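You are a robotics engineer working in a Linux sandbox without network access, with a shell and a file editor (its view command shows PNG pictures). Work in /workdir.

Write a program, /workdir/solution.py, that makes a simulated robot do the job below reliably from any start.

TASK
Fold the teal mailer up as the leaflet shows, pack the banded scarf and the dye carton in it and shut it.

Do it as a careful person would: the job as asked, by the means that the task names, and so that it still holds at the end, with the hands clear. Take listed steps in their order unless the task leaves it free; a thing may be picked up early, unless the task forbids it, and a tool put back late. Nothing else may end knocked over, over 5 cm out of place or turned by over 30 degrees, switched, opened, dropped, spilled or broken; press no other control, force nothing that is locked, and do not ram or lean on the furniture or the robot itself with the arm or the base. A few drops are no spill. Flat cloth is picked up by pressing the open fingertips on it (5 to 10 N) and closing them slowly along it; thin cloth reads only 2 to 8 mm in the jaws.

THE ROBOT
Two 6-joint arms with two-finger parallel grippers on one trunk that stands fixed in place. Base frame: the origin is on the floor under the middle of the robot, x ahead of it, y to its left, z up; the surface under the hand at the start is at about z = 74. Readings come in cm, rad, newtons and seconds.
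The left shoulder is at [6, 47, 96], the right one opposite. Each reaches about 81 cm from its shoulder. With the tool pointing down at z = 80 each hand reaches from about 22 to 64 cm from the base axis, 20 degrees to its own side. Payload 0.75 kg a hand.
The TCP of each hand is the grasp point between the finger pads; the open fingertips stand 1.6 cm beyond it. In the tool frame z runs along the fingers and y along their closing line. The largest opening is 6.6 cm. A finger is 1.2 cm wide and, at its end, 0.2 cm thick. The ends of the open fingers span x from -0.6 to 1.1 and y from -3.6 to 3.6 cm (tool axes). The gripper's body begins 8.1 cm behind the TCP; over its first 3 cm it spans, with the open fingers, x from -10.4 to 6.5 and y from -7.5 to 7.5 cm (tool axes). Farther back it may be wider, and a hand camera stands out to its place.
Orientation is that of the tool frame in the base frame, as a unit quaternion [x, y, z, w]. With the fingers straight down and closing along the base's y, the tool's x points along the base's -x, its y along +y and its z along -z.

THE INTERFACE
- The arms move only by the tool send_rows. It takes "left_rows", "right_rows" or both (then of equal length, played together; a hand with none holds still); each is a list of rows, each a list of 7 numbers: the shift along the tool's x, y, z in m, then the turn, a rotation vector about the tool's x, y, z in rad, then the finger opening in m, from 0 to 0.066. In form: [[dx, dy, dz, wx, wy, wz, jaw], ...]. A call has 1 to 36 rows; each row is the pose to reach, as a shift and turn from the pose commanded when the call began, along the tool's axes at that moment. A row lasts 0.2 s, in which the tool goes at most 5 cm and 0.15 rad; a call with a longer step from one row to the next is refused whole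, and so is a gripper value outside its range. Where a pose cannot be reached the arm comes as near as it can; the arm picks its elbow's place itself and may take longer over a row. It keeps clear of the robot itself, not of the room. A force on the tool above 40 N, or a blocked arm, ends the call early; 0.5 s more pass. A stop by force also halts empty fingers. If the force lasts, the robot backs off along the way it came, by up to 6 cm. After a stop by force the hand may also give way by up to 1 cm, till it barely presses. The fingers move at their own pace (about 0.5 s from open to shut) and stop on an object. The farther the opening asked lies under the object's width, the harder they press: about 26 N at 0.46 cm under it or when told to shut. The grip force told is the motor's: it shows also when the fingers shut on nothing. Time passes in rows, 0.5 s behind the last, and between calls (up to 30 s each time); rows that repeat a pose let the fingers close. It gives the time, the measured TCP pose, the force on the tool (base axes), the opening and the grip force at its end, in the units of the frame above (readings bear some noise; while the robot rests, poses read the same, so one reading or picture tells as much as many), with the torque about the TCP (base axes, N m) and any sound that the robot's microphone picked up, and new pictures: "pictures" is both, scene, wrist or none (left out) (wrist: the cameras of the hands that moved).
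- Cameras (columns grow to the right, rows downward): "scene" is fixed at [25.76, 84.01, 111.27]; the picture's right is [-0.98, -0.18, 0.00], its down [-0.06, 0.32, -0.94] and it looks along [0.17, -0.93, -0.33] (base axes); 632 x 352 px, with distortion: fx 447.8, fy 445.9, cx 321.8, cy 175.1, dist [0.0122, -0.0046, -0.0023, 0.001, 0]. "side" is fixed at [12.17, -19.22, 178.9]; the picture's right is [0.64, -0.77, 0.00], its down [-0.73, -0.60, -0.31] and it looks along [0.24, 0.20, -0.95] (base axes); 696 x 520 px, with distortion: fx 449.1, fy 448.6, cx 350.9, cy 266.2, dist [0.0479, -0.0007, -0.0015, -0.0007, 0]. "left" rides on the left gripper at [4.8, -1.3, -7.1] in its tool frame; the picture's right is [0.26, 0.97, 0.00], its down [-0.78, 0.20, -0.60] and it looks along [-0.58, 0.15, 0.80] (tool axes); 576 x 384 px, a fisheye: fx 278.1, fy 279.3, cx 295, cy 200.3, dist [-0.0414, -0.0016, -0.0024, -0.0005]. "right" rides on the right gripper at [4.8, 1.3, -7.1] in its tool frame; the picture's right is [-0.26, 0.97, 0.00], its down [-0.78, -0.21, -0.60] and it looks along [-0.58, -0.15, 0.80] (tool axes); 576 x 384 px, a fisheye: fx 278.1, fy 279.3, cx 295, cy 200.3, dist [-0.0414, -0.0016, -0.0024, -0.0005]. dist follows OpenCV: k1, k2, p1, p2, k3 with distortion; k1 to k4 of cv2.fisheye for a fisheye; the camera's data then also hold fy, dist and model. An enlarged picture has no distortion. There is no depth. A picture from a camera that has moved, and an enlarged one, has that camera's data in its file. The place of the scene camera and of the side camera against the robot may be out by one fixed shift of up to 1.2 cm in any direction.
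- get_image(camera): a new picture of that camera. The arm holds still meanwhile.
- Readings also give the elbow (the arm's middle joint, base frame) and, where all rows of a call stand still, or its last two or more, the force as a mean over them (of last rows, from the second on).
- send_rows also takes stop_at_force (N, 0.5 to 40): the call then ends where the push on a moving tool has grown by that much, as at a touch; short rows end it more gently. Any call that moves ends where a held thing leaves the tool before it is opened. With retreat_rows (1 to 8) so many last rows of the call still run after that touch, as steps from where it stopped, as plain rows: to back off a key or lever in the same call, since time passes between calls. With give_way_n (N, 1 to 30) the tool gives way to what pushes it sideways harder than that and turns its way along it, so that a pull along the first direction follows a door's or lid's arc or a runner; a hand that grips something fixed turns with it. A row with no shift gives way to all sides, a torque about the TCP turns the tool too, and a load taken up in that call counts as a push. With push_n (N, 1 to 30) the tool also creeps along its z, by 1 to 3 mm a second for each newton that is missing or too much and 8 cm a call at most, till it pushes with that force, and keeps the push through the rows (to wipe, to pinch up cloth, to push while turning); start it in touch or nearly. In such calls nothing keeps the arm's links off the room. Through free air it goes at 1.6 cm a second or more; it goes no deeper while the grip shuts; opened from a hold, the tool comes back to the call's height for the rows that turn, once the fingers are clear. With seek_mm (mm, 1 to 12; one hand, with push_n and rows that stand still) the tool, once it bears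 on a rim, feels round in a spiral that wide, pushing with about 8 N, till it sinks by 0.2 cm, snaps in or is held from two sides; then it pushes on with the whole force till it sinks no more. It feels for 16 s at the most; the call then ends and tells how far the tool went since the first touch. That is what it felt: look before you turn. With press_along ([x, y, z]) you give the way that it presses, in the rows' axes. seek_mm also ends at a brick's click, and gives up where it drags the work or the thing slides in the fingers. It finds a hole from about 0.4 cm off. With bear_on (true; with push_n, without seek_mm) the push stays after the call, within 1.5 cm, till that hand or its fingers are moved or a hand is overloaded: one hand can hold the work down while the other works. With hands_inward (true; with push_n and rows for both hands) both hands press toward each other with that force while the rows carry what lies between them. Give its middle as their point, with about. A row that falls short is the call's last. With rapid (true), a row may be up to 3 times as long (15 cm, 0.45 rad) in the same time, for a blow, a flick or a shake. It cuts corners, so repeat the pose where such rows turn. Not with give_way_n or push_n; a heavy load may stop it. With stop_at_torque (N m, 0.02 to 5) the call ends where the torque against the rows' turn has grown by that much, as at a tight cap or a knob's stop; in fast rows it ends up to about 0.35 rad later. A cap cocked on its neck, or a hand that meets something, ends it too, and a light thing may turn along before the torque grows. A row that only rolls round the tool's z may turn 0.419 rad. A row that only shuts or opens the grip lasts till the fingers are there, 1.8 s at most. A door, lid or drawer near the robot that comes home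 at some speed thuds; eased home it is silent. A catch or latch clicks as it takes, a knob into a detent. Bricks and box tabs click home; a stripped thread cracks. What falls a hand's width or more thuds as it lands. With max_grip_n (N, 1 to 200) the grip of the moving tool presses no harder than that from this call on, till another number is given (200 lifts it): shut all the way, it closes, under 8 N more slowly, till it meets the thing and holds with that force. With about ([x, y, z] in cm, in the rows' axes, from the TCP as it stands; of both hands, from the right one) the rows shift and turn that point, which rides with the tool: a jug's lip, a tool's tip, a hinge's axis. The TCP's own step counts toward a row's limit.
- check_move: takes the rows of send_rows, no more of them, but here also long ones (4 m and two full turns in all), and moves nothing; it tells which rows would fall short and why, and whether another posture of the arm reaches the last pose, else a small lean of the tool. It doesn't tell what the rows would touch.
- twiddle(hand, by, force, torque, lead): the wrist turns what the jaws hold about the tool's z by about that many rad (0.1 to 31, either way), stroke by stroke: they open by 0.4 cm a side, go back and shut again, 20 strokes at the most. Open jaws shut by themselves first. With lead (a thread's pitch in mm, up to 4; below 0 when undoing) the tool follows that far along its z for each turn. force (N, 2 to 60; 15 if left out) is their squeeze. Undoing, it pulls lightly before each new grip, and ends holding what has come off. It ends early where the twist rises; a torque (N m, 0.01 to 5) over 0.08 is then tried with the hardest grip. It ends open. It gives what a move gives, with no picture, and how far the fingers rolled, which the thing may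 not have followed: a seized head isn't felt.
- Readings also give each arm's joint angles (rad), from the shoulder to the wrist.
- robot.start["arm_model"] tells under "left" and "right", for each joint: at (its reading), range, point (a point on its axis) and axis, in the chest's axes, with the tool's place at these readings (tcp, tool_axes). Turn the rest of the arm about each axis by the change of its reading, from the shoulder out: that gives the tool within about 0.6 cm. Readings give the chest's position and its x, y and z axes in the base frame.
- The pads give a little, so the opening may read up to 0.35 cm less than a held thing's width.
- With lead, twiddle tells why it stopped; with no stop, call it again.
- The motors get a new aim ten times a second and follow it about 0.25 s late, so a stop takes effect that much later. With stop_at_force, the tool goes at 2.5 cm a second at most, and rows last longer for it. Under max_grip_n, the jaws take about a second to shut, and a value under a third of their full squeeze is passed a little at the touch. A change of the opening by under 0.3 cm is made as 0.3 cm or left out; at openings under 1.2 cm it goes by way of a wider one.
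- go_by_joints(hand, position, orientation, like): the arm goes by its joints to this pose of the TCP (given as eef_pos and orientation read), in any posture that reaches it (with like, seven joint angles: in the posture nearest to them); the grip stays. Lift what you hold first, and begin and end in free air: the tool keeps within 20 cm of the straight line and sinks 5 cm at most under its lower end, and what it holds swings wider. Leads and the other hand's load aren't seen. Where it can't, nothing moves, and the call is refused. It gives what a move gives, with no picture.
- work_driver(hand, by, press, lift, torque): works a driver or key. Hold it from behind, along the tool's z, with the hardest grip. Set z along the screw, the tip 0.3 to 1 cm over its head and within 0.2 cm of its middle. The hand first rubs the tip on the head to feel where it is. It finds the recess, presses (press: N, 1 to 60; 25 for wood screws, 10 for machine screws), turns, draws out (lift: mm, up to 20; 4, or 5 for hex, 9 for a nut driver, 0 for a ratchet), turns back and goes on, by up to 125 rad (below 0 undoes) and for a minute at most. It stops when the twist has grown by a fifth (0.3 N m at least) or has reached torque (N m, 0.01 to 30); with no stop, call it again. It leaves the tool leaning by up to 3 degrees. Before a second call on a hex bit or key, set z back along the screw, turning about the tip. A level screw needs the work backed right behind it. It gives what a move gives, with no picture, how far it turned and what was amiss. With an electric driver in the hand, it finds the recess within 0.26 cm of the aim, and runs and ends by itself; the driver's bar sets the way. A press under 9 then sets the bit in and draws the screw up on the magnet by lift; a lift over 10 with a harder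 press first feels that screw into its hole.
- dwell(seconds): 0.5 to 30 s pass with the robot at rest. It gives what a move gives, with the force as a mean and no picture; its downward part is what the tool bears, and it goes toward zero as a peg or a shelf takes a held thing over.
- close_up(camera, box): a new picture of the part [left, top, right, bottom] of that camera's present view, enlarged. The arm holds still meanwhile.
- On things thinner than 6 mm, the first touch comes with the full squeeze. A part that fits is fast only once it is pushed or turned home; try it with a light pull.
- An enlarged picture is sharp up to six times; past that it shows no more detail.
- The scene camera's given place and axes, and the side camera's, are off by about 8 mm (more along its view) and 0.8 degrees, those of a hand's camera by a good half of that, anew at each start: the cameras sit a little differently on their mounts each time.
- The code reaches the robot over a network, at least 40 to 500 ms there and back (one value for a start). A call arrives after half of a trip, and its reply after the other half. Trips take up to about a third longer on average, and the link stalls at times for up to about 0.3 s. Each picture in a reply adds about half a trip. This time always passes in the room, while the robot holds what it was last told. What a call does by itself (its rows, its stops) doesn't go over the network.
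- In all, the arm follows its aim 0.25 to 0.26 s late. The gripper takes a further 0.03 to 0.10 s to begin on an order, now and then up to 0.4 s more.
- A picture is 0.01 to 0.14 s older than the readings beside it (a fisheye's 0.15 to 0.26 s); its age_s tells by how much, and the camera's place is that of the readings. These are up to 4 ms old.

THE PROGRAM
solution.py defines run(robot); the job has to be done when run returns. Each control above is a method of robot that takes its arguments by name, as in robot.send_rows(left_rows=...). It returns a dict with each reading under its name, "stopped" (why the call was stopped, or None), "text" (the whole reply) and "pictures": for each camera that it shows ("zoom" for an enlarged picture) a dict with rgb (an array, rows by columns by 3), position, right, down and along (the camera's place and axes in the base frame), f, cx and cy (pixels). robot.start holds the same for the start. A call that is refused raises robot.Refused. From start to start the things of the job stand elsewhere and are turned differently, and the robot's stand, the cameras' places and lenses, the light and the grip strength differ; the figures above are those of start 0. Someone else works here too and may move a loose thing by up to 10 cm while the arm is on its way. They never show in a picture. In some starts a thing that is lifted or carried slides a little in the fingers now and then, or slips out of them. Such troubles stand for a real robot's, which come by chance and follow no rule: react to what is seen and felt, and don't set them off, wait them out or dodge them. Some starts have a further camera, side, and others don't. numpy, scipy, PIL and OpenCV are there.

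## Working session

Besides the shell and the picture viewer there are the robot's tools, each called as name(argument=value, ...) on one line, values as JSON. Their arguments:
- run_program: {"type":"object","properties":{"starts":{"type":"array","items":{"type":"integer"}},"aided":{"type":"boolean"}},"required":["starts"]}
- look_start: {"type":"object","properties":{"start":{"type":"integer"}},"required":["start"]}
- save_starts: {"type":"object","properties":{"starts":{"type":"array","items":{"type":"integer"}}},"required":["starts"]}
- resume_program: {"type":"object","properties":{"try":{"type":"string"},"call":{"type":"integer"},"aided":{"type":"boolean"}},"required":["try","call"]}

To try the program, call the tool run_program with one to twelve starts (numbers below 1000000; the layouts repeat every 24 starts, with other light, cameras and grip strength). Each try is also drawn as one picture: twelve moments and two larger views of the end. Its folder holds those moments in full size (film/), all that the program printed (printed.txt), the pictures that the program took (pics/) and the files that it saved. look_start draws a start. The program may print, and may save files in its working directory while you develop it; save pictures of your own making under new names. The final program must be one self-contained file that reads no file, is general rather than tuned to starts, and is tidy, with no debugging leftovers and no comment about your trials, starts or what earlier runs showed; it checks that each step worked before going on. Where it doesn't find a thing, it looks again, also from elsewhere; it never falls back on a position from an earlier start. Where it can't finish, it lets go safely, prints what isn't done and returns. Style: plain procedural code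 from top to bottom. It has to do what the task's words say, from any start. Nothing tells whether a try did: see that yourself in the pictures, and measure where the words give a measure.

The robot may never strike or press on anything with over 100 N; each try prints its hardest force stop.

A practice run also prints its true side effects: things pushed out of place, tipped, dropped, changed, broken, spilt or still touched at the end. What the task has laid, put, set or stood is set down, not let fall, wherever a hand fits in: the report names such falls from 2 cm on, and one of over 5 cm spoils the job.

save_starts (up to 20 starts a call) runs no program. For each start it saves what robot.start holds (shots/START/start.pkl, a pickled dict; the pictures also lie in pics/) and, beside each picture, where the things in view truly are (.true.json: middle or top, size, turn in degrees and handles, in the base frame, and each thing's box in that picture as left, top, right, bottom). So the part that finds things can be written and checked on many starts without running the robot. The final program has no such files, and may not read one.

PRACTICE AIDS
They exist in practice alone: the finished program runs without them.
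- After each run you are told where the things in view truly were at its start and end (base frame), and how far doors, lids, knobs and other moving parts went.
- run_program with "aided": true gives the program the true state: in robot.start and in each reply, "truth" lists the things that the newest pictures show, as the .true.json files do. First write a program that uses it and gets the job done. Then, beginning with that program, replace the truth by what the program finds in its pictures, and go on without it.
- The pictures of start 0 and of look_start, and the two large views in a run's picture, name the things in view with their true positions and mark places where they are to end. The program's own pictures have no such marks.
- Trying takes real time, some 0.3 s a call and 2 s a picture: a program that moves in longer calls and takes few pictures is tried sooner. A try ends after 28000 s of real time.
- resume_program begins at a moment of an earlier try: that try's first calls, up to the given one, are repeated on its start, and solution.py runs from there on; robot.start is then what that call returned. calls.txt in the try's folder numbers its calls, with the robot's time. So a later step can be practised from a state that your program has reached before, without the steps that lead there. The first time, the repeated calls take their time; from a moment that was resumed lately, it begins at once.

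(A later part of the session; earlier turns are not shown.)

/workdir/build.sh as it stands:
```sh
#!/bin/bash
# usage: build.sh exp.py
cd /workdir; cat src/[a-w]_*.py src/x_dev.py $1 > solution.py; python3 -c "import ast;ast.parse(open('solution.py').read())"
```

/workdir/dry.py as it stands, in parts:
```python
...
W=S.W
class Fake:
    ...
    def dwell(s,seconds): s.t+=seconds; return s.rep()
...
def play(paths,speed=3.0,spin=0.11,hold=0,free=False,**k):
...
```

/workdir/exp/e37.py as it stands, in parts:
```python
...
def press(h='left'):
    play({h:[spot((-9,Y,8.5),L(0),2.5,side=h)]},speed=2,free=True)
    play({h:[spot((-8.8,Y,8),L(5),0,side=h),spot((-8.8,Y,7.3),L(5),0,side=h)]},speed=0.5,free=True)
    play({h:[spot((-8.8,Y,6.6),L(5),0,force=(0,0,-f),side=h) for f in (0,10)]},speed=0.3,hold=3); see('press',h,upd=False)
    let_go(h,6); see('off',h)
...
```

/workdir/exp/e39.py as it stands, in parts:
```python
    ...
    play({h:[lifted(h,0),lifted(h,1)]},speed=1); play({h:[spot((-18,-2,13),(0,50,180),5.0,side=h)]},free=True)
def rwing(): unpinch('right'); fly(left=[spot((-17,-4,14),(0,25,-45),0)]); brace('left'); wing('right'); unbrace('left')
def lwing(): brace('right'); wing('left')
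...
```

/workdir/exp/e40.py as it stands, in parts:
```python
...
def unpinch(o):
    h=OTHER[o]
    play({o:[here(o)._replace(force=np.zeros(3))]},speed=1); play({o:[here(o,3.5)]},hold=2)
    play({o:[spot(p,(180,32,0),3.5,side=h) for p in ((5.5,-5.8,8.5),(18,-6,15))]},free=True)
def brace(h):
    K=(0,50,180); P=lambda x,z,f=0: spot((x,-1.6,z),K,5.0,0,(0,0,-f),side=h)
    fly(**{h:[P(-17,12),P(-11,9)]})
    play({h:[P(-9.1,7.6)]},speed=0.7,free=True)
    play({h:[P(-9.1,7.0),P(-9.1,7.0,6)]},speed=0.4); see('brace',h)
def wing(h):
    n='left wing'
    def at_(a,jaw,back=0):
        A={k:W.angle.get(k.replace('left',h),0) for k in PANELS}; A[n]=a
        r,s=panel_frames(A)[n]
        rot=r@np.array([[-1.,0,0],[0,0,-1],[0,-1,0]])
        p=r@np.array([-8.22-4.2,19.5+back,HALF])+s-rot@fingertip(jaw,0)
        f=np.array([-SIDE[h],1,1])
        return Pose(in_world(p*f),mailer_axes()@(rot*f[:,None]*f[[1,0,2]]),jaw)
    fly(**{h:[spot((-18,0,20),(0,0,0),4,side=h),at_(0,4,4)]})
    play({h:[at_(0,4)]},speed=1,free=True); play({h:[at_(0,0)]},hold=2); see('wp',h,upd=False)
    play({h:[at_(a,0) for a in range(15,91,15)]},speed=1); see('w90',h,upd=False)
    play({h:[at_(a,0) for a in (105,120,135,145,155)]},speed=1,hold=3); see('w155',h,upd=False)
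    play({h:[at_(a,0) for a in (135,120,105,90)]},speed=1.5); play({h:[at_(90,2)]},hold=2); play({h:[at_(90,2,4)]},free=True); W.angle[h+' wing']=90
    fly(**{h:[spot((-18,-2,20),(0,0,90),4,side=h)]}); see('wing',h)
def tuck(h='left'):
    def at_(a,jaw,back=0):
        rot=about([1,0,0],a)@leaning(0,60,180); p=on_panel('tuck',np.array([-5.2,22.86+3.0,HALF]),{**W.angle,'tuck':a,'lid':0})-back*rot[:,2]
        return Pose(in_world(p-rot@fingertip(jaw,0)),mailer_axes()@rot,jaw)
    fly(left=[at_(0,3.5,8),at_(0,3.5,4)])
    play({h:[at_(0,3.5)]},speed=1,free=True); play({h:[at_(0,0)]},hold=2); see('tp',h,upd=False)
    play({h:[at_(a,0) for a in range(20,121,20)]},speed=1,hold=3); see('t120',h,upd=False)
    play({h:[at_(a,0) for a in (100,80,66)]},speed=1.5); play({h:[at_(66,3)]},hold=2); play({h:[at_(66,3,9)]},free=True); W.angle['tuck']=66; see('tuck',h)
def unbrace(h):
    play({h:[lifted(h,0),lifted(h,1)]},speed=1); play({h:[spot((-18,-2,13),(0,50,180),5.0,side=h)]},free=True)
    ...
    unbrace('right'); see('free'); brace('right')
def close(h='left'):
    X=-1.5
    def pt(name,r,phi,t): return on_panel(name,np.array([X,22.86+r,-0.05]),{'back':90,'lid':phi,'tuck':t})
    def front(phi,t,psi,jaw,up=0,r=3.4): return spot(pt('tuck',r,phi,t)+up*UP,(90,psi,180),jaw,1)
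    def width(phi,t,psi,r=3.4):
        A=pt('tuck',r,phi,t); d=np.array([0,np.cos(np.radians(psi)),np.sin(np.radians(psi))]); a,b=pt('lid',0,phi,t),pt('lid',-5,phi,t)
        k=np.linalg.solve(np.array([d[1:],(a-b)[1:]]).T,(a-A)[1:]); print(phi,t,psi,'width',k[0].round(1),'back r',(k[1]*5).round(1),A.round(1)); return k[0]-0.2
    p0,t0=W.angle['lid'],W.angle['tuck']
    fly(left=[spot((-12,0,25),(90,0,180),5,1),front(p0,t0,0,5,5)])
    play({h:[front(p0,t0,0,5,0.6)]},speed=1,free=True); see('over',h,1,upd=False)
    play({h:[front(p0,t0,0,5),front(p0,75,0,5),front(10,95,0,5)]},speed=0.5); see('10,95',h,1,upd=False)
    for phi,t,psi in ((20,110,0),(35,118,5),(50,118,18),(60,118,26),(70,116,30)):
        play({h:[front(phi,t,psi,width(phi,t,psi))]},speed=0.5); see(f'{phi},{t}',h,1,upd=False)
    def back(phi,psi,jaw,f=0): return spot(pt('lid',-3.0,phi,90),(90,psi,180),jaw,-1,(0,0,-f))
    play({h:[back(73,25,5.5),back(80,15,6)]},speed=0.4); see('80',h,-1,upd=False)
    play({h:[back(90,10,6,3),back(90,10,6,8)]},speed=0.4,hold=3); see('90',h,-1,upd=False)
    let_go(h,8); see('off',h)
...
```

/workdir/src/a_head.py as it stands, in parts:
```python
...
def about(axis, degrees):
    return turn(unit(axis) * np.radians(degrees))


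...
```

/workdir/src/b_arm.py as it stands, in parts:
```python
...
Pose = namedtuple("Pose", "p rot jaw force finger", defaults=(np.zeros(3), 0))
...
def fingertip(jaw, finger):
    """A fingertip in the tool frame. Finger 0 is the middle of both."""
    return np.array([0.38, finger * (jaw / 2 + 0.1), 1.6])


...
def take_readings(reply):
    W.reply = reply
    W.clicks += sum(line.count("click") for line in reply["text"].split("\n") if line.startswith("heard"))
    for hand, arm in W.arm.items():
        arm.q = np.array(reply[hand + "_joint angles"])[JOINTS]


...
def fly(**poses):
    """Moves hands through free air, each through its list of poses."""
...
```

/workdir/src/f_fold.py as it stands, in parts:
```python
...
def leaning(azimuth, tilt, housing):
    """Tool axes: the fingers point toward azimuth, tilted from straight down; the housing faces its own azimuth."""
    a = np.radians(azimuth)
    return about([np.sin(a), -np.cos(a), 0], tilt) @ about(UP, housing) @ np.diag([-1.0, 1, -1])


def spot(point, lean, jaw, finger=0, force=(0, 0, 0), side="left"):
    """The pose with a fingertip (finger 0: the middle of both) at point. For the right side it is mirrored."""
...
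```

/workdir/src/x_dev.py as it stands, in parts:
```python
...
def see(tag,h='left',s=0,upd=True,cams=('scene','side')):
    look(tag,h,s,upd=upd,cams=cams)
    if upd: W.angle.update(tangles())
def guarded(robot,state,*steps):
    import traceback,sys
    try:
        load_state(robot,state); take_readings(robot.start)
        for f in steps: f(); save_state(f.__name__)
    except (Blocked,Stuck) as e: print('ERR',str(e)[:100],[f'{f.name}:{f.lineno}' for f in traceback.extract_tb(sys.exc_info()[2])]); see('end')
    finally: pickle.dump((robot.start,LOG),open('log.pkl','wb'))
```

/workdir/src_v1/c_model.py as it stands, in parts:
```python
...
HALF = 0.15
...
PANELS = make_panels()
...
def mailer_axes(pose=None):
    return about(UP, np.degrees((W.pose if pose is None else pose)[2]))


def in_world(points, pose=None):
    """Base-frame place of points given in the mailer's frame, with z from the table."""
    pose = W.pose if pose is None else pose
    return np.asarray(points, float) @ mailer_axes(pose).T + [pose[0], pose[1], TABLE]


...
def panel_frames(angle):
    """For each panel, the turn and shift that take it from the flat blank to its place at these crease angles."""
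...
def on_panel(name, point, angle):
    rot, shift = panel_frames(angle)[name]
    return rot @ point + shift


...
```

```bash
cd /workdir; sed -i 's/(90,psi,180),jaw,1)/(90,psi,0),jaw,-1)/; s/(90,0,180),5,1)/(90,0,0),5,-1)/; s/(90,psi,180),jaw,-1,/(90,psi,0),jaw,1,/; s/X=-1.5/X=-3.0/' exp/e40.py; python3 - <<'E'
s=open('/workdir/exp/e40.py').read()
a,b=s.split('def close')
b=b.replace("h,1,upd","h,@,upd").replace("h,-1,upd","h,1,upd").replace("h,@,upd","h,-1,upd")
open('/workdir/exp/e40.py','w').write(a+'def close'+b)
E
./build.sh exp/e40.py;  python3 dry.py | grep -v width
```

```text
guarded:690 close:750 :: l HAND 4.0
guarded:690 close:751 let_go:535 :: l HAND 4.0
guarded:690 close:751 let_go:536 :: l rail/tuck 0.1
time 44
```

resume_program(try="062_start7", call=365, aided=true)

```text
start 7: the program ran to its end; ended at 628 s after 46 calls; force stops 0; side effects: order box flap is still touched; picture: runs/063_start7/film.png
truly, at the start (base frame, cm): teal mailer middle [35.8, 9.8, 74.1], turned -86.0 degrees; banded scarf middle [40.0, -25.9, 75.8], turned 88.0 degrees; teal mailer inside top [36.2, 9.9, 74.3], turned -86.0 degrees; dye carton middle [49.9, -26.9, 75.8], turned 79.0 degrees; teal mailer left outer wall middle [34.9, 22.3, 74.1], turned to -0.0 degrees (shut 90.0, open 0.0); teal mailer left back ear middle [43.6, 21.9, 74.1], turned to 0.0 degrees (shut 90.0, open 0.0); teal mailer back wall middle [44.6, 10.5, 74.1], turned to -0.0 degrees (shut 90.0, open 0.0); teal mailer left wall top middle [34.6, 25.8, 74.1], turned to 0.0 degrees (shut 90.0, open 0.0); teal mailer left front ear middle [26.3, 20.6, 74.1], turned to -0.0 degrees (shut 90.0, open 0.0); teal mailer front wall middle [27.1, 9.2, 74.1], turned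 to 0.0 degrees (shut 90.0, open 0.0); teal mailer left inner wall middle [34.4, 29.2, 74.1], turned to 0.0 degrees (shut 90.0, open 0.0); teal mailer left lid wing middle [52.5, 21.6, 74.1], turned to 0.0 degrees (shut 90.0, open 0.0); teal mailer lid middle [53.2, 11.1, 74.1], turned to -0.0 degrees (shut 90.0, open 0.0); goods board middle [45.0, -26.4, 74.4], turned 84.0 degrees; teal mailer right back ear middle [45.3, -1.0, 74.1], turned to 0.0 degrees (shut 90.0, open 0.0); teal mailer right outer wall middle [36.7, -2.6, 74.1], turned to -0.0 degrees (shut 90.0, open 0.0)
truly, at the end (base frame, cm): teal mailer middle [31.4, 11.0, 74.2], turned -81.0 degrees; banded scarf middle [40.0, -25.9, 75.8], turned 88.0 degrees; teal mailer inside top [31.8, 11.0, 74.3], turned -81.0 degrees; dye carton middle [49.9, -26.9, 75.8], turned 79.0 degrees; teal mailer tuck flap middle [32.9, 11.2, 91.8], turned to 73.7 degrees (shut 90.0, open 0.0); teal mailer lid middle [36.3, 11.7, 85.9], turned to 7.2 degrees (shut 90.0, open 0.0); teal mailer left lid wing middle [32.7, 19.9, 85.6], turned to 80.2 degrees (shut 90.0, open 0.0); teal mailer right lid wing middle [35.5, 2.7, 85.7], turned to 76.5 degrees (shut 90.0, open 0.0); teal mailer left wall top middle [30.0, 19.9, 80.5], turned to 85.4 degrees (shut 90.0, open 0.0); teal mailer right wall top middle [32.9, 2.0, 80.5], turned to 93.8 degrees (shut 90.0, open 0.0); teal mailer back wall middle [37.0, 11.8, 77.3], turned to 90.4 degrees (shut 90.0, open 0.0); teal mailer left inner wall middle [30.1, 19.5, 77.4], turned to 94.0 degrees (shut 90.0, open 0.0); teal mailer left outer wall middle [30.0, 20.2, 77.3], turned to 89.6 degrees (shut 90.0, open 0.0); teal mailer right outer wall middle [32.9, 1.7, 77.3],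 turned to 89.6 degrees (shut 90.0, open 0.0); teal mailer front wall middle [25.9, 10.1, 77.3], turned to 89.9 degrees (shut 90.0, open 0.0); teal mailer right inner wall middle [32.8, 2.4, 77.3], turned to 85.6 degrees (shut 90.0, open 0.0)
truly, parts that move: teal mailer left outer wall turns from 90 (shut) to 0 (open) degrees: -0 at the start, -0 to 90.4 on the way, 89.6 at the end; teal mailer left back ear turns from 90 (shut) to 0 (open) degrees: 0 at the start, 0 to 90 on the way, 89.5 at the end; teal mailer back wall turns from 90 (shut) to 0 (open) degrees: -0 at the start, -0 to 91.2 on the way, 90.4 at the end; teal mailer left wall top turns from 90 (shut) to 0 (open) degrees: 0 at the start, 0 to 85.4 on the way, 85.4 at the end; teal mailer left front ear turns from 90 (shut) to 0 (open) degrees: -0 at the start, -0 to 90.6 on the way, 89.5 at the end; teal mailer front wall turns from 90 (shut) to 0 (open) degrees: 0 at the start, 0 to 89.9 on the way, 89.9 at the end; teal mailer left inner wall turns from 90 (shut) to 0 (open) degrees: 0 at the start, 0 to 94 on the way, 94 at the end; teal mailer left lid wing turns from 90 (shut) to 0 (open) degrees: 0 at the start, -1.1 to 148.4 on the way, 80.2 at the end
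6. -6.] g 2.98 back=91 front=90 lfe=90 li=94 lo=90 lt=85 lw=80 lid=7 rbe=90 ri=93 ro=90 rt=86 rw=80 tuck=50 | M [-0.1  0. ] yaw 0  
[585] brace gf 0.1 r:tip [ 9.  -1.4  7. ] F [ 9. -7. 17.] g 4.87 back=91 front=90 lfe=90 lt=85 lw=80 lid=7 rbe=90 ri=93 ro=90 rt=86 rw=80 tuck=50 | M [0. 0.] yaw -0  
STATE rebrace clock 584.7
[593] over gf 0.1 l:tip [-3.   1.5 19.8] F [1. 2. 4.] g 5.08 back=91 front=90 lbe=90 lt=85 lw=80 lid=7 rbe=90 ri=93 ro=90 rt=86 rw=80 tuck=50 | M [0. 0.] yaw 0  
[596] 10,95 gf 0.5 l:tip [-3.   0.3 16.9] F [10.  9.  4.] g 5.12 back=91 front=90 li=94 lt=85 lw=80 lid=12 rbe=90 ri=93 ro=90 rt=86 rw=80 tuck=84 | M [0. 0.] yaw 0  
20 110 0 width 3.7 back r 2.2 [-3.  -0.8 14.7]
[599] 20,110 gf 0.2 l:tip [-2.9 -0.8 15.2] F [9. 9. 5.] g 3.47 back=91 front=90 li=94 lt=85 lw=80 lid=19 rbe=90 ri=93 ro=90 rt=86 rw=80 tuck=102 | M [0. 0.] yaw 0  
35 118 5 width 3.8 back r 3.3 [-3.  -2.3 12.5]
[602] 35,118 gf 3.2 l:tip [-3.  -1.4 14.1] F [ 7. 12. 11.] g 3.56 back=91 front=90 li=94 lt=85 lw=80 lid=22 rbe=90 ri=86 ro=90 rt=94 rw=81 tuck=113 | M [-0.1 -0.1] yaw 1  
50 118 18 width 3.9 back r 3.5 [-3.  -3.6 10.2]
[604] 50,118 gf 7.0 l:tip [-3.1 -1.9 12.4] F [ 4. 14. 14.] g 3.66 back=91 front=90 li=94 lt=85 lw=80 lid=22 rbe=90 ri=85 ro=90 rt=95 rw=79 tuck=131 | M [-0.4 -0.8] yaw 5  
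60 118 26 width 4.0 back r 3.6 [-3.  -4.1  8.5]
[606] 60,118 gf 6.3 l:tip [-3.1 -3.3  9.6] F [-1.  6. 12.] g 3.63 back=91 front=90 li=94 lt=85 lw=80 lid=22 rbe=90 ri=85 ro=90 rt=95 rw=78 tuck=148 | M [-1.  -3.3] yaw 19 tilt 1  
70 116 30 width 4.4 back r 4.1 [-3.  -4.4  6.8]
[609] 70,116 gf 5.7 l:tip [-3.2 -3.5  7.7] F [-2.  7. 13.] g 4.15 back=91 lbe=90 li=94 lt=85 lw=81 lid=22 rbe=90 ri=85 ro=90 rt=96 rw=77 tuck=144 | M [-1.1 -4.1] yaw 23 tilt 2  
[612] 80 gf 0.3 l:tip [-3.1 -1.8  8.7] F [-10.  -7.   9.] g 5.92 back=91 lbe=90 li=94 lt=85 lw=80 lid=12 rbe=90 ri=85 ro=90 rt=95 rw=76 tuck=97 | M [-0.1 -7.4] yaw 12 tilt 3  
[615] 90 gf 4.1 l:tip [-3.2 -1.   8.5] F [-12.  -2.  32.] g 6.01 back=91 lbe=90 li=94 lt=85 lw=80 lid=20 rbe=90 ri=85 ro=90 rt=95 rw=76 tuck=96 | M [-0.  -7.3] yaw 12 tilt 11  
[618] off gf 0.3 l:tip [-3.2 -5.  14. ] F [-1.  1. -6.] g 5.89 back=90 lbe=90 li=94 lt=85 lw=80 lid=7 rbe=90 ri=85 ro=90 rt=95 rw=76 tuck=74 | M [-0.2 -7.2] yaw 10 tilt 1  
STATE close clock 618.0
[621] done gf 0.1 l:tip [-2.5  2.7 14.2] F [ 2.  1. -6.] g 5.89 back=90 front=90 lbe=90 li=94 lo=90 lt=85 lw=80 lid=7 ro=90 rt=94 rw=76 tuck=74 | M [-0.3  0.2] yaw -1  
STATE done clock 621.3
```

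```bash
cd /workdir; grep -n "" runs/062_start7/printed.txt | sed -n 1,12p | cut -c1-60; awk '$2>519 && $2<557' runs/062_start7/calls.txt | tail -12; python3 - <<'E'
s=open('exp/e39.py').read()
s=s[:s.index('def rwing')]+'''def creep(h='left'):
    n='left wing'
    def at_(a,jaw,back=0):
        A={k:W.angle.get(k.replace('left',h),0) for k in PANELS}; A[n]=a
        r,s=panel_frames(A)[n]
        rot=r@np.array([[-1.,0,0],[0,0,-1],[0,-1,0]])
        p=r@np.array([-8.22-4.2,19.5+back,HALF])+s-rot@fingertip(jaw,0)
        return Pose(in_world(p),mailer_axes()@rot,jaw)
    def go(*aa,jaw=0,**k): play({h:[at_(a,jaw) for a in aa]},speed=1.5,**k)
    def rel(a,tag): go(a,jaw=3.5,hold=4); see(tag,h,upd=False); go(a,hold=2)
    fly(**{h:[at_(85,3,4)]}); play({h:[at_(85,3)]},speed=1,free=True); go(85,hold=2)
    go(105,120,135,145,155); take_readings(W.robot.dwell(seconds=30)); see('held',h,upd=False); go(135,120,105,90); rel(90,'after dwell')
    for _ in range(3): go(105,120,135,145,155); go(135,120,105,90)
    rel(90,'after 3')
    go(75,60,70); rel(70,'back to 60')
    go(55,40,55,65); rel(65,'back to 40')
    go(50,35,20,35,50); rel(50,'back to 20')
    go(35,20,0,20,35); rel(35,'back to 0')
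def run(robot): guarded(robot,'/workdir/runs/062_start7/lwing.state',creep)
'''
open('exp/e41.py','w').write(s)
E
./build.sh exp/e41.py;  python3 dry.py
```

```text
1:  TEXT taken
2:[489] brace gf 0.2 l:tip [-9.  -1.5  6.9] F [-3. -3. 15.] 
3:[500] wp gf 32.6 r:tip [12.5  5.3 13.3] F [ 12. -11.  -1.]
4:[504] w90 gf 33.1 r:tip [ 8.2  1.2 13.6] F [ 15. -12.  -3.
5:[509] w155 gf 32.8 r:tip [ 4.7  3.6 13.5] F [13. -9. -0.] 
6:[517] wing gf 0.0 r:tip [18.  -1.9 20.2] F [-14.  12.   3.
7:STATE rwing clock 520.0
8:[528] brace gf 0.1 r:tip [ 9.1 -1.3  6.9] F [ 6. -7. 17.] 
9:[538] wp gf 32.9 l:tip [-12.3   5.7  13.8] F [1. 2. 6.] g 
10:[543] w90 gf 33.1 l:tip [-8.2  1.6 14. ] F [-10.  -7.  -2
11:[547] w155 gf 32.9 l:tip [-4.8  4.3 14. ] F [-14.  -9.  -
12:[555] wing gf 0.0 l:tip [-18.   -2.   19.8] F [6. 7. 2.] 
341 543.0 s send_rows
342 543.2 s get_image
343 543.4 s get_image
344 547.4 s send_rows
345 547.6 s get_image
346 547.9 s get_image
347 551.3 s send_rows
348 552.8 s send_rows
349 553.9 s send_rows
350 555.2 s send_rows
351 555.4 s get_image
352 555.6 s get_image
time 95
```

resume_program(try="062_start7", call=352, aided=true)

```text
start 7: the program ran to its end; ended at 655 s after 42 calls; force stops 0; side effects: order box left dust is still touched; order box right side is still touched; order box right roll is still touched; picture: runs/064_start7/film.png
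truly, at the start (base frame, cm): teal mailer middle [35.8, 9.8, 74.1], turned -86.0 degrees; banded scarf middle [40.0, -25.9, 75.8], turned 88.0 degrees; teal mailer inside top [36.2, 9.9, 74.3], turned -86.0 degrees; dye carton middle [49.9, -26.9, 75.8], turned 79.0 degrees; teal mailer left outer wall middle [34.9, 22.3, 74.1], turned to -0.0 degrees (shut 90.0, open 0.0); teal mailer left back ear middle [43.6, 21.9, 74.1], turned to 0.0 degrees (shut 90.0, open 0.0); teal mailer back wall middle [44.6, 10.5, 74.1], turned to -0.0 degrees (shut 90.0, open 0.0); teal mailer left wall top middle [34.6, 25.8, 74.1], turned to 0.0 degrees (shut 90.0, open 0.0); teal mailer left front ear middle [26.3, 20.6, 74.1], turned to -0.0 degrees (shut 90.0, open 0.0); teal mailer front wall middle [27.1, 9.2, 74.1], turned to 0.0 degrees (shut 90.0, open 0.0); teal mailer left inner wall middle [34.4, 29.2, 74.1], turned to 0.0 degrees (shut 90.0, open 0.0); teal mailer left lid wing middle [52.5, 21.6, 74.1], turned to 0.0 degrees (shut 90.0, open 0.0); teal mailer lid middle [53.2, 11.1, 74.1], turned to -0.0 degrees (shut 90.0, open 0.0); goods board middle [45.0, -26.4, 74.4], turned 84.0 degrees; teal mailer right back ear middle [45.3, -1.0, 74.1], turned to 0.0 degrees (shut 90.0, open 0.0); teal mailer right outer wall middle [36.7, -2.6, 74.1], turned to -0.0 degrees (shut 90.0, open 0.0)
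truly, at the end (base frame, cm): teal mailer middle [36.7, 9.8, 74.2], turned -82.0 degrees; banded scarf middle [40.0, -25.9, 75.8], turned 88.0 degrees; teal mailer inside top [37.1, 9.9, 74.3], turned -82.0 degrees; dye carton middle [49.9, -26.9, 75.8], turned 79.0 degrees; teal mailer right wall top middle [37.9, 0.9, 80.5], turned to 86.3 degrees (shut 90.0, open 0.0); teal mailer left lid wing middle [39.8, 20.4, 86.0], turned to 35.4 degrees (shut 90.0, open 0.0); teal mailer right outer wall middle [38.0, 0.6, 77.3], turned to 90.4 degrees (shut 90.0, open 0.0); teal mailer right inner wall middle [37.9, 1.3, 77.4], turned to 93.1 degrees (shut 90.0, open 0.0); teal mailer right back ear middle [41.1, 1.3, 77.2], turned to 90.0 degrees (shut 90.0, open 0.0); teal mailer right lid wing middle [41.4, 1.8, 86.0], turned to 80.7 degrees (shut 90.0, open 0.0); teal mailer left wall top middle [35.5, 18.7, 80.5], turned to 85.3 degrees (shut 90.0, open 0.0); teal mailer lid middle [42.5, 10.6, 86.0], turned to -0.8 degrees (shut 90.0, open 0.0); teal mailer front wall middle [31.1, 9.0, 77.3], turned to 89.9 degrees (shut 90.0, open 0.0); teal mailer tuck flap middle [43.1, 10.7, 94.2], turned to -10.3 degrees (shut 90.0, open 0.0); teal mailer left outer wall middle [35.4, 19.1, 77.3], turned to 89.6 degrees (shut 90.0, open 0.0); teal mailer left inner wall middle [35.5, 18.4, 77.4], turned to 94.0 degrees (shut 90.0, open 0.0)
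truly, parts that move: teal mailer left outer wall turns from 90 (shut) to 0 (open) degrees: -0 at the start, -0 to 90.4 on the way, 89.6 at the end; teal mailer left back ear turns from 90 (shut) to 0 (open) degrees: 0 at the start, 0 to 90 on the way, 89.5 at the end; teal mailer back wall turns from 90 (shut) to 0 (open) degrees: -0 at the start, -0 to 90.6 on the way, 89.6 at the end; teal mailer left wall top turns from 90 (shut) to 0 (open) degrees: 0 at the start, 0 to 85.3 on the way, 85.3 at the end; teal mailer left front ear turns from 90 (shut) to 0 (open) degrees: -0 at the start, -0 to 90.6 on the way, 89.5 at the end; teal mailer front wall turns from 90 (shut) to 0 (open) degrees: 0 at the start, 0 to 89.9 on the way, 89.9 at the end; teal mailer left inner wall turns from 90 (shut) to 0 (open) degrees: 0 at the start, 0 to 94 on the way, 94 at the end; teal mailer left lid wing turns from 90 (shut) to 0 (open) degrees: 0 at the start, -1.1 to 150 on the way, 35.4 at the end
  TEXT taken
[594] held gf 33.0 l:tip [-4.6  4.5 14.1] F [-5. -2.  4.] g 0.28 back=88 front=90 lbe=90 lt=85 lw=150 lid=-7 rbe=90 ri=93 ro=90 rt=86 rw=81 tuck=-20 | M [-0.1 -0.3] yaw 2  
[600] after dwell gf 0.1 l:tip [-8.3  1.7 14.2] F [ 8.  7. -0.] g 3.47 back=89 front=90 lbe=90 li=94 lt=85 lw=90 rbe=90 ri=93 ro=90 rt=86 rw=81 | M [-0.1 -0.1] yaw 1  
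[624] after 3 gf 0.1 l:tip [-8.3  1.8 14.3] F [ 6.  4. -3.] g 3.47 back=89 front=90 lbe=90 li=94 lt=85 lw=90 rbe=90 ri=93 ro=90 rt=86 rw=81 tuck=-10 | M [-0.1 -0.1] yaw 1  
[630] back to 60 gf 0.1 l:tip [-9.5  2.  14.2] F [-8. -6. -0.] g 3.47 back=89 front=90 lbe=90 li=94 lt=85 lw=73 rbe=90 ri=93 ro=90 rt=86 rw=81 tuck=-10 | M [-0.1 -0.1] yaw 0  
[637] back to 40 gf 0.0 l:tip [-9.9  2.1 14.2] F [-8. -6. -1.] g 3.47 back=89 front=90 lbe=90 li=94 lt=85 lw=71 rbe=90 ri=93 ro=90 rt=86 rw=81 tuck=-10 | M [-0.1  0. ] yaw 0  
[644] back to 20 gf 0.0 l:tip [-10.8   2.7  14.2] F [10.  8. -1.] g 3.47 back=89 front=90 lbe=90 lo=90 lt=85 lw=51 rbe=90 ri=93 ro=90 rt=86 rw=81 tuck=-10 | M [-0.1  0. ] yaw 0  
[653] back to 0 gf 0.0 l:tip [-11.6   3.5  14.2] F [8. 8. 0.] g 3.47 back=89 front=90 lbe=90 lo=90 lt=85 lw=35 rbe=90 ri=93 ro=90 rt=86 rw=81 tuck=-10 | M [-0.1  0. ] yaw 0  
STATE creep clock 654.7
```

```bash
cd /workdir; python3 - <<'E'
s=open('exp/e39.py').read(); c=open('exp/e40.py').read()
s=s[:s.index('def rwing')]
s=s.replace("speed=1,hold=3); see('w155',h,upd=False)","speed=1); take_readings(W.robot.dwell(seconds=DW[h]))")
s=s.replace("(135,120,105,90)]},speed=1.5); play({h:[at_(90,2)]},hold=2); play({h:[at_(90,2,4)]},free=True)","(135,120,105,96)]},speed=1.5); play({h:[at_(96,3)]},hold=2); play({h:[at_(96,3,4)]},free=True)")
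s=s.replace("; see('wp',h,upd=False)","").replace("; see('w90',h,upd=False)","")
a=s.index('def tuck'); b=s.index('def unbrace')
s=s[:a]+'''def tuck(h='left'):
    def at_(a,jaw,back=0,lid=0):
        rot=about([1,0,0],a+lid)@leaning(0,25,0); p=on_panel('tuck',np.array([-3,22.86+4.0,HALF]),{**W.angle,'tuck':a,'lid':lid})-back*rot[:,2]
        return Pose(in_world(p-rot@fingertip(jaw,0)),mailer_axes()@rot,jaw)
    fly(left=[spot((-14,0,26),(0,15,0),4),at_(0,4,4)])
    play({h:[at_(0,4)]},speed=1,free=True); play({h:[at_(0,0)]},hold=2); see('tp',h,upd=False)
    play({h:[at_(a,0,0,-a/10) for a in range(20,101,20)]},speed=1); take_readings(W.robot.dwell(seconds=10)); see('t100',h,upd=False)
    play({h:[at_(a,0) for a in (80,66)]},speed=1.5); play({h:[at_(66,3)]},hold=2); play({h:[at_(66,3,4)]},free=True); W.angle['tuck']=66; see('tuck',h)
'''+s[b:]
s+=c[c.index('def close'):c.index('def run')]
s+='''DW={'right':30,'left':10}
def rwing(): unpinch('right'); fly(left=[spot((-17,-4,14),(0,25,-45),0)]); brace('left'); wing('right'); unbrace('left')
def lwing(): brace('right'); wing('left')
def run(robot): guarded(robot,'/workdir/runs/060_start7/press.state',rwing,lwing,tuck,close,done)
'''
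s=s.replace("fly(left=[spot((-12,0,25),(90,0,0),5,-1),front","fly(left=[spot((-3,-3,25),(90,30,0),5,-1),front").replace("print(phi,t,psi,'width',k[0].round(1),'back r',(k[1]*5).round(1),A.round(1)); ","")
open('exp/e42.py','w').write(s)
E
./build.sh exp/e42.py;  python3 dry.py
```

```text
guarded:690 rwing:752 wing:720 right gives tilt 10 twist 1
guarded:690 rwing:752 wing:721 right gives tilt 3 twist 0
guarded:690 tuck:729 :: l dq -26.1
guarded:690 close:748 :: l HAND 4.0
guarded:690 close:749 let_go:535 :: l HAND 4.0
guarded:690 close:749 let_go:536 :: l rail/tuck 0.6
time 182
```

resume_program(try="060_start7", call=301, aided=true)

```text
start 7: the program ran to its end; ended at 660 s after 92 calls; force stops 0; side effects: none; picture: runs/065_start7/film.png
truly, at the start (base frame, cm): teal mailer middle [35.8, 9.8, 74.1], turned -86.0 degrees; banded scarf middle [40.0, -25.9, 75.8], turned 88.0 degrees; teal mailer inside top [36.2, 9.9, 74.3], turned -86.0 degrees; dye carton middle [49.9, -26.9, 75.8], turned 79.0 degrees; teal mailer left outer wall middle [34.9, 22.3, 74.1], turned to -0.0 degrees (shut 90.0, open 0.0); teal mailer left back ear middle [43.6, 21.9, 74.1], turned to 0.0 degrees (shut 90.0, open 0.0); teal mailer back wall middle [44.6, 10.5, 74.1], turned to -0.0 degrees (shut 90.0, open 0.0); teal mailer left wall top middle [34.6, 25.8, 74.1], turned to 0.0 degrees (shut 90.0, open 0.0); teal mailer left front ear middle [26.3, 20.6, 74.1], turned to -0.0 degrees (shut 90.0, open 0.0); teal mailer front wall middle [27.1, 9.2, 74.1], turned to 0.0 degrees (shut 90.0, open 0.0); teal mailer left inner wall middle [34.4, 29.2, 74.1], turned to 0.0 degrees (shut 90.0, open 0.0); teal mailer left lid wing middle [52.5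, 21.6, 74.1], turned to 0.0 degrees (shut 90.0, open 0.0); teal mailer lid middle [53.2, 11.1, 74.1], turned to -0.0 degrees (shut 90.0, open 0.0); goods board middle [45.0, -26.4, 74.4], turned 84.0 degrees; teal mailer right back ear middle [45.3, -1.0, 74.1], turned to 0.0 degrees (shut 90.0, open 0.0); teal mailer right outer wall middle [36.7, -2.6, 74.1], turned to -0.0 degrees (shut 90.0, open 0.0)
truly, at the end (base frame, cm): teal mailer middle [36.9, 8.7, 74.1], turned -75.0 degrees; banded scarf middle [40.0, -25.9, 75.8], turned 88.0 degrees; teal mailer inside top [37.3, 8.8, 74.3], turned -75.0 degrees; dye carton middle [49.9, -26.9, 75.8], turned 79.0 degrees; teal mailer lid middle [36.9, 8.7, 80.2], turned to 91.3 degrees (shut 90.0, open 0.0); teal mailer right wall top middle [39.2, -0.1, 80.5], turned to 86.2 degrees (shut 90.0, open 0.0); teal mailer left wall top middle [34.6, 17.4, 80.5], turned to 85.4 degrees (shut 90.0, open 0.0); teal mailer front wall middle [31.4, 7.2, 77.3], turned to 89.3 degrees (shut 90.0, open 0.0); teal mailer tuck flap middle [31.7, 7.3, 77.2], turned to 88.3 degrees (shut 90.0, open 0.0); teal mailer right outer wall middle [39.3, -0.4, 77.3], turned to 89.6 degrees (shut 90.0, open 0.0); teal mailer left lid wing middle [34.9, 16.7, 77.9], turned to 89.1 degrees (shut 90.0, open 0.0); teal mailer right inner wall middle [39.1, 0.3, 77.4], turned to 93.1 degrees (shut 90.0, open 0.0); teal mailer right lid wing middle [39.1, 0.8, 77.9], turned to 90.1 degrees (shut 90.0, open 0.0); teal mailer left inner wall middle [34.7, 17.0, 77.4], turned to 94.0 degrees (shut 90.0, open 0.0); teal mailer left outer wall middle [34.5, 17.7, 77.3], turned to 89.6 degrees (shut 90.0, open 0.0); teal mailer right back ear middle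 [42.2, 0.7, 77.1], turned to 89.7 degrees (shut 90.0, open 0.0)
truly, parts that move: teal mailer left outer wall turns from 90 (shut) to 0 (open) degrees: -0 at the start, -0 to 90.4 on the way, 89.6 at the end; teal mailer left back ear turns from 90 (shut) to 0 (open) degrees: 0 at the start, 0 to 90 on the way, 89.5 at the end; teal mailer back wall turns from 90 (shut) to 0 (open) degrees: -0 at the start, -0 to 91.2 on the way, 91.1 at the end; teal mailer left wall top turns from 90 (shut) to 0 (open) degrees: 0 at the start, 0 to 85.4 on the way, 85.4 at the end; teal mailer left front ear turns from 90 (shut) to 0 (open) degrees: -0 at the start, -0 to 90.2 on the way, 89.5 at the end; teal mailer front wall turns from 90 (shut) to 0 (open) degrees: 0 at the start, 0 to 89.9 on the way, 89.3 at the end; teal mailer left inner wall turns from 90 (shut) to 0 (open) degrees: 0 at the start, 0 to 94 on the way, 94 at the end; teal mailer left lid wing turns from 90 (shut) to 0 (open) degrees: 0 at the start, -2.2 to 149.5 on the way, 89.1 at the end
85 lw=89 rbe=90 ri=93 ro=90 rt=86 rw=90 | M [-0.1 -0.2] yaw 1  
STATE lwing clock 591.5
[600] tp gf 33.2 l:tip [-3.2  5.8 21. ] F [-5. -3.  4.] g 0.19 back=90 front=90 li=94 lt=85 lw=89 rbe=90 ri=93 ro=90 rt=86 rw=90 | M [0. 0.] yaw 0  
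[615] t100 gf 33.1 l:tip [-2.9  3.6 17.4] F [-7. -1.  7.] g 0.19 back=88 front=90 li=94 lt=85 lw=89 lid=-4 rbe=90 ri=93 ro=90 rt=86 rw=90 tuck=96 | M [0.  0.1] yaw -1  
[620] tuck gf 0.0 l:tip [-4.6 -1.2 20.6] F [10.  1. -4.] g 2.98 back=90 front=90 li=94 lt=85 lw=89 rbe=90 ri=93 ro=90 rt=86 rw=90 tuck=56 | M [0.  0.1] yaw 0  
STATE tuck clock 619.7
[626] over gf 0.0 l:tip [-3.1  2.7 19.8] F [2. 1. 5.] g 5.08 back=90 front=90 lbe=90 lt=85 lw=89 rbe=90 ri=93 ro=90 rt=86 rw=90 tuck=56 | M [0. 0.] yaw -1  
[629] 10,95 gf 0.1 l:tip [-2.9  0.5 17. ] F [12.  8.  4.] g 5.08 back=91 front=90 li=94 lt=85 lw=89 lid=10 rbe=90 ri=93 ro=90 rt=86 rw=90 tuck=85 | M [0. 0.] yaw -1  
[632] 20,110 gf 0.5 l:tip [-2.8 -0.9 15.2] F [13.  6.  4.] g 3.41 back=91 front=90 li=94 lt=85 lw=89 lid=19 rbe=90 ri=93 ro=90 rt=86 rw=90 tuck=100 | M [0. 0.] yaw -1  
[634] 35,118 gf 2.2 l:tip [-2.8 -2.3 13.3] F [8. 4. 2.] g 3.5 back=91 front=90 li=94 lt=85 lw=89 lid=30 rbe=90 ri=93 ro=90 rt=86 rw=90 tuck=110 | M [0. 0.] yaw -1  
[637] 50,118 gf 3.6 l:tip [-2.8 -3.7 10.7] F [5. 0. 2.] g 3.66 back=91 front=90 lfe=90 li=94 lt=85 lw=89 lid=46 rbe=90 ri=93 ro=90 rt=86 rw=90 tuck=113 | M [0. 0.] yaw -1  
[639] 60,118 gf 2.9 l:tip [-2.7 -4.3  8.7] F [ 2. -2.  8.] g 3.63 back=91 front=90 lfe=90 li=94 lt=85 lw=89 lid=59 rbe=90 ri=93 ro=90 rt=86 rw=90 tuck=114 | M [0. 0.] yaw -1  
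[641] 70,116 gf 2.7 l:tip [-2.7 -4.7  7.1] F [ 2. -3.  7.] g 4.03 back=91 front=90 lfe=90 li=94 lt=85 lw=89 lid=69 rbe=90 ri=93 ro=90 rt=86 rw=90 tuck=110 | M [0. 0.] yaw -1  
[644] 80 gf 0.7 l:tip [-2.9 -1.9  8.5] F [-5. -0. -0.] g 6.04 back=91 front=89 lfe=90 li=94 lt=85 lw=89 lid=74 rbe=90 ri=93 ro=90 rt=86 rw=90 tuck=102 | M [-0.1  0. ] yaw 0  
[647] 90 gf 0.7 l:tip [-3.  -2.2  6.1] F [-8. -3. 14.] g 6.04 back=91 front=89 lfe=90 li=94 lt=85 lw=89 lid=91 rbe=90 ri=93 ro=90 rt=86 rw=90 tuck=88 | M [-0.1  0. ] yaw 0  
[650] off gf 0.2 l:tip [-2.9 -5.2 14.1] F [-0. -1. -6.] g 6.04 back=91 front=89 lfe=90 lt=85 lw=89 lid=91 rbe=90 ri=93 ro=90 rt=86 rw=90 tuck=88 | M [-0.1  0. ] yaw 0  
STATE close clock 650.4
[654] done gf 0.1 l:tip [-2.7 -5.2 14.3] F [ 3.  2. -5.] g 6.04 front=89 lfe=90 li=94 lo=90 lt=85 lw=89 lid=91 ri=93 ro=90 rt=86 rw=90 tuck=88 | M [0. 0.] yaw 0  
STATE done clock 653.7
```

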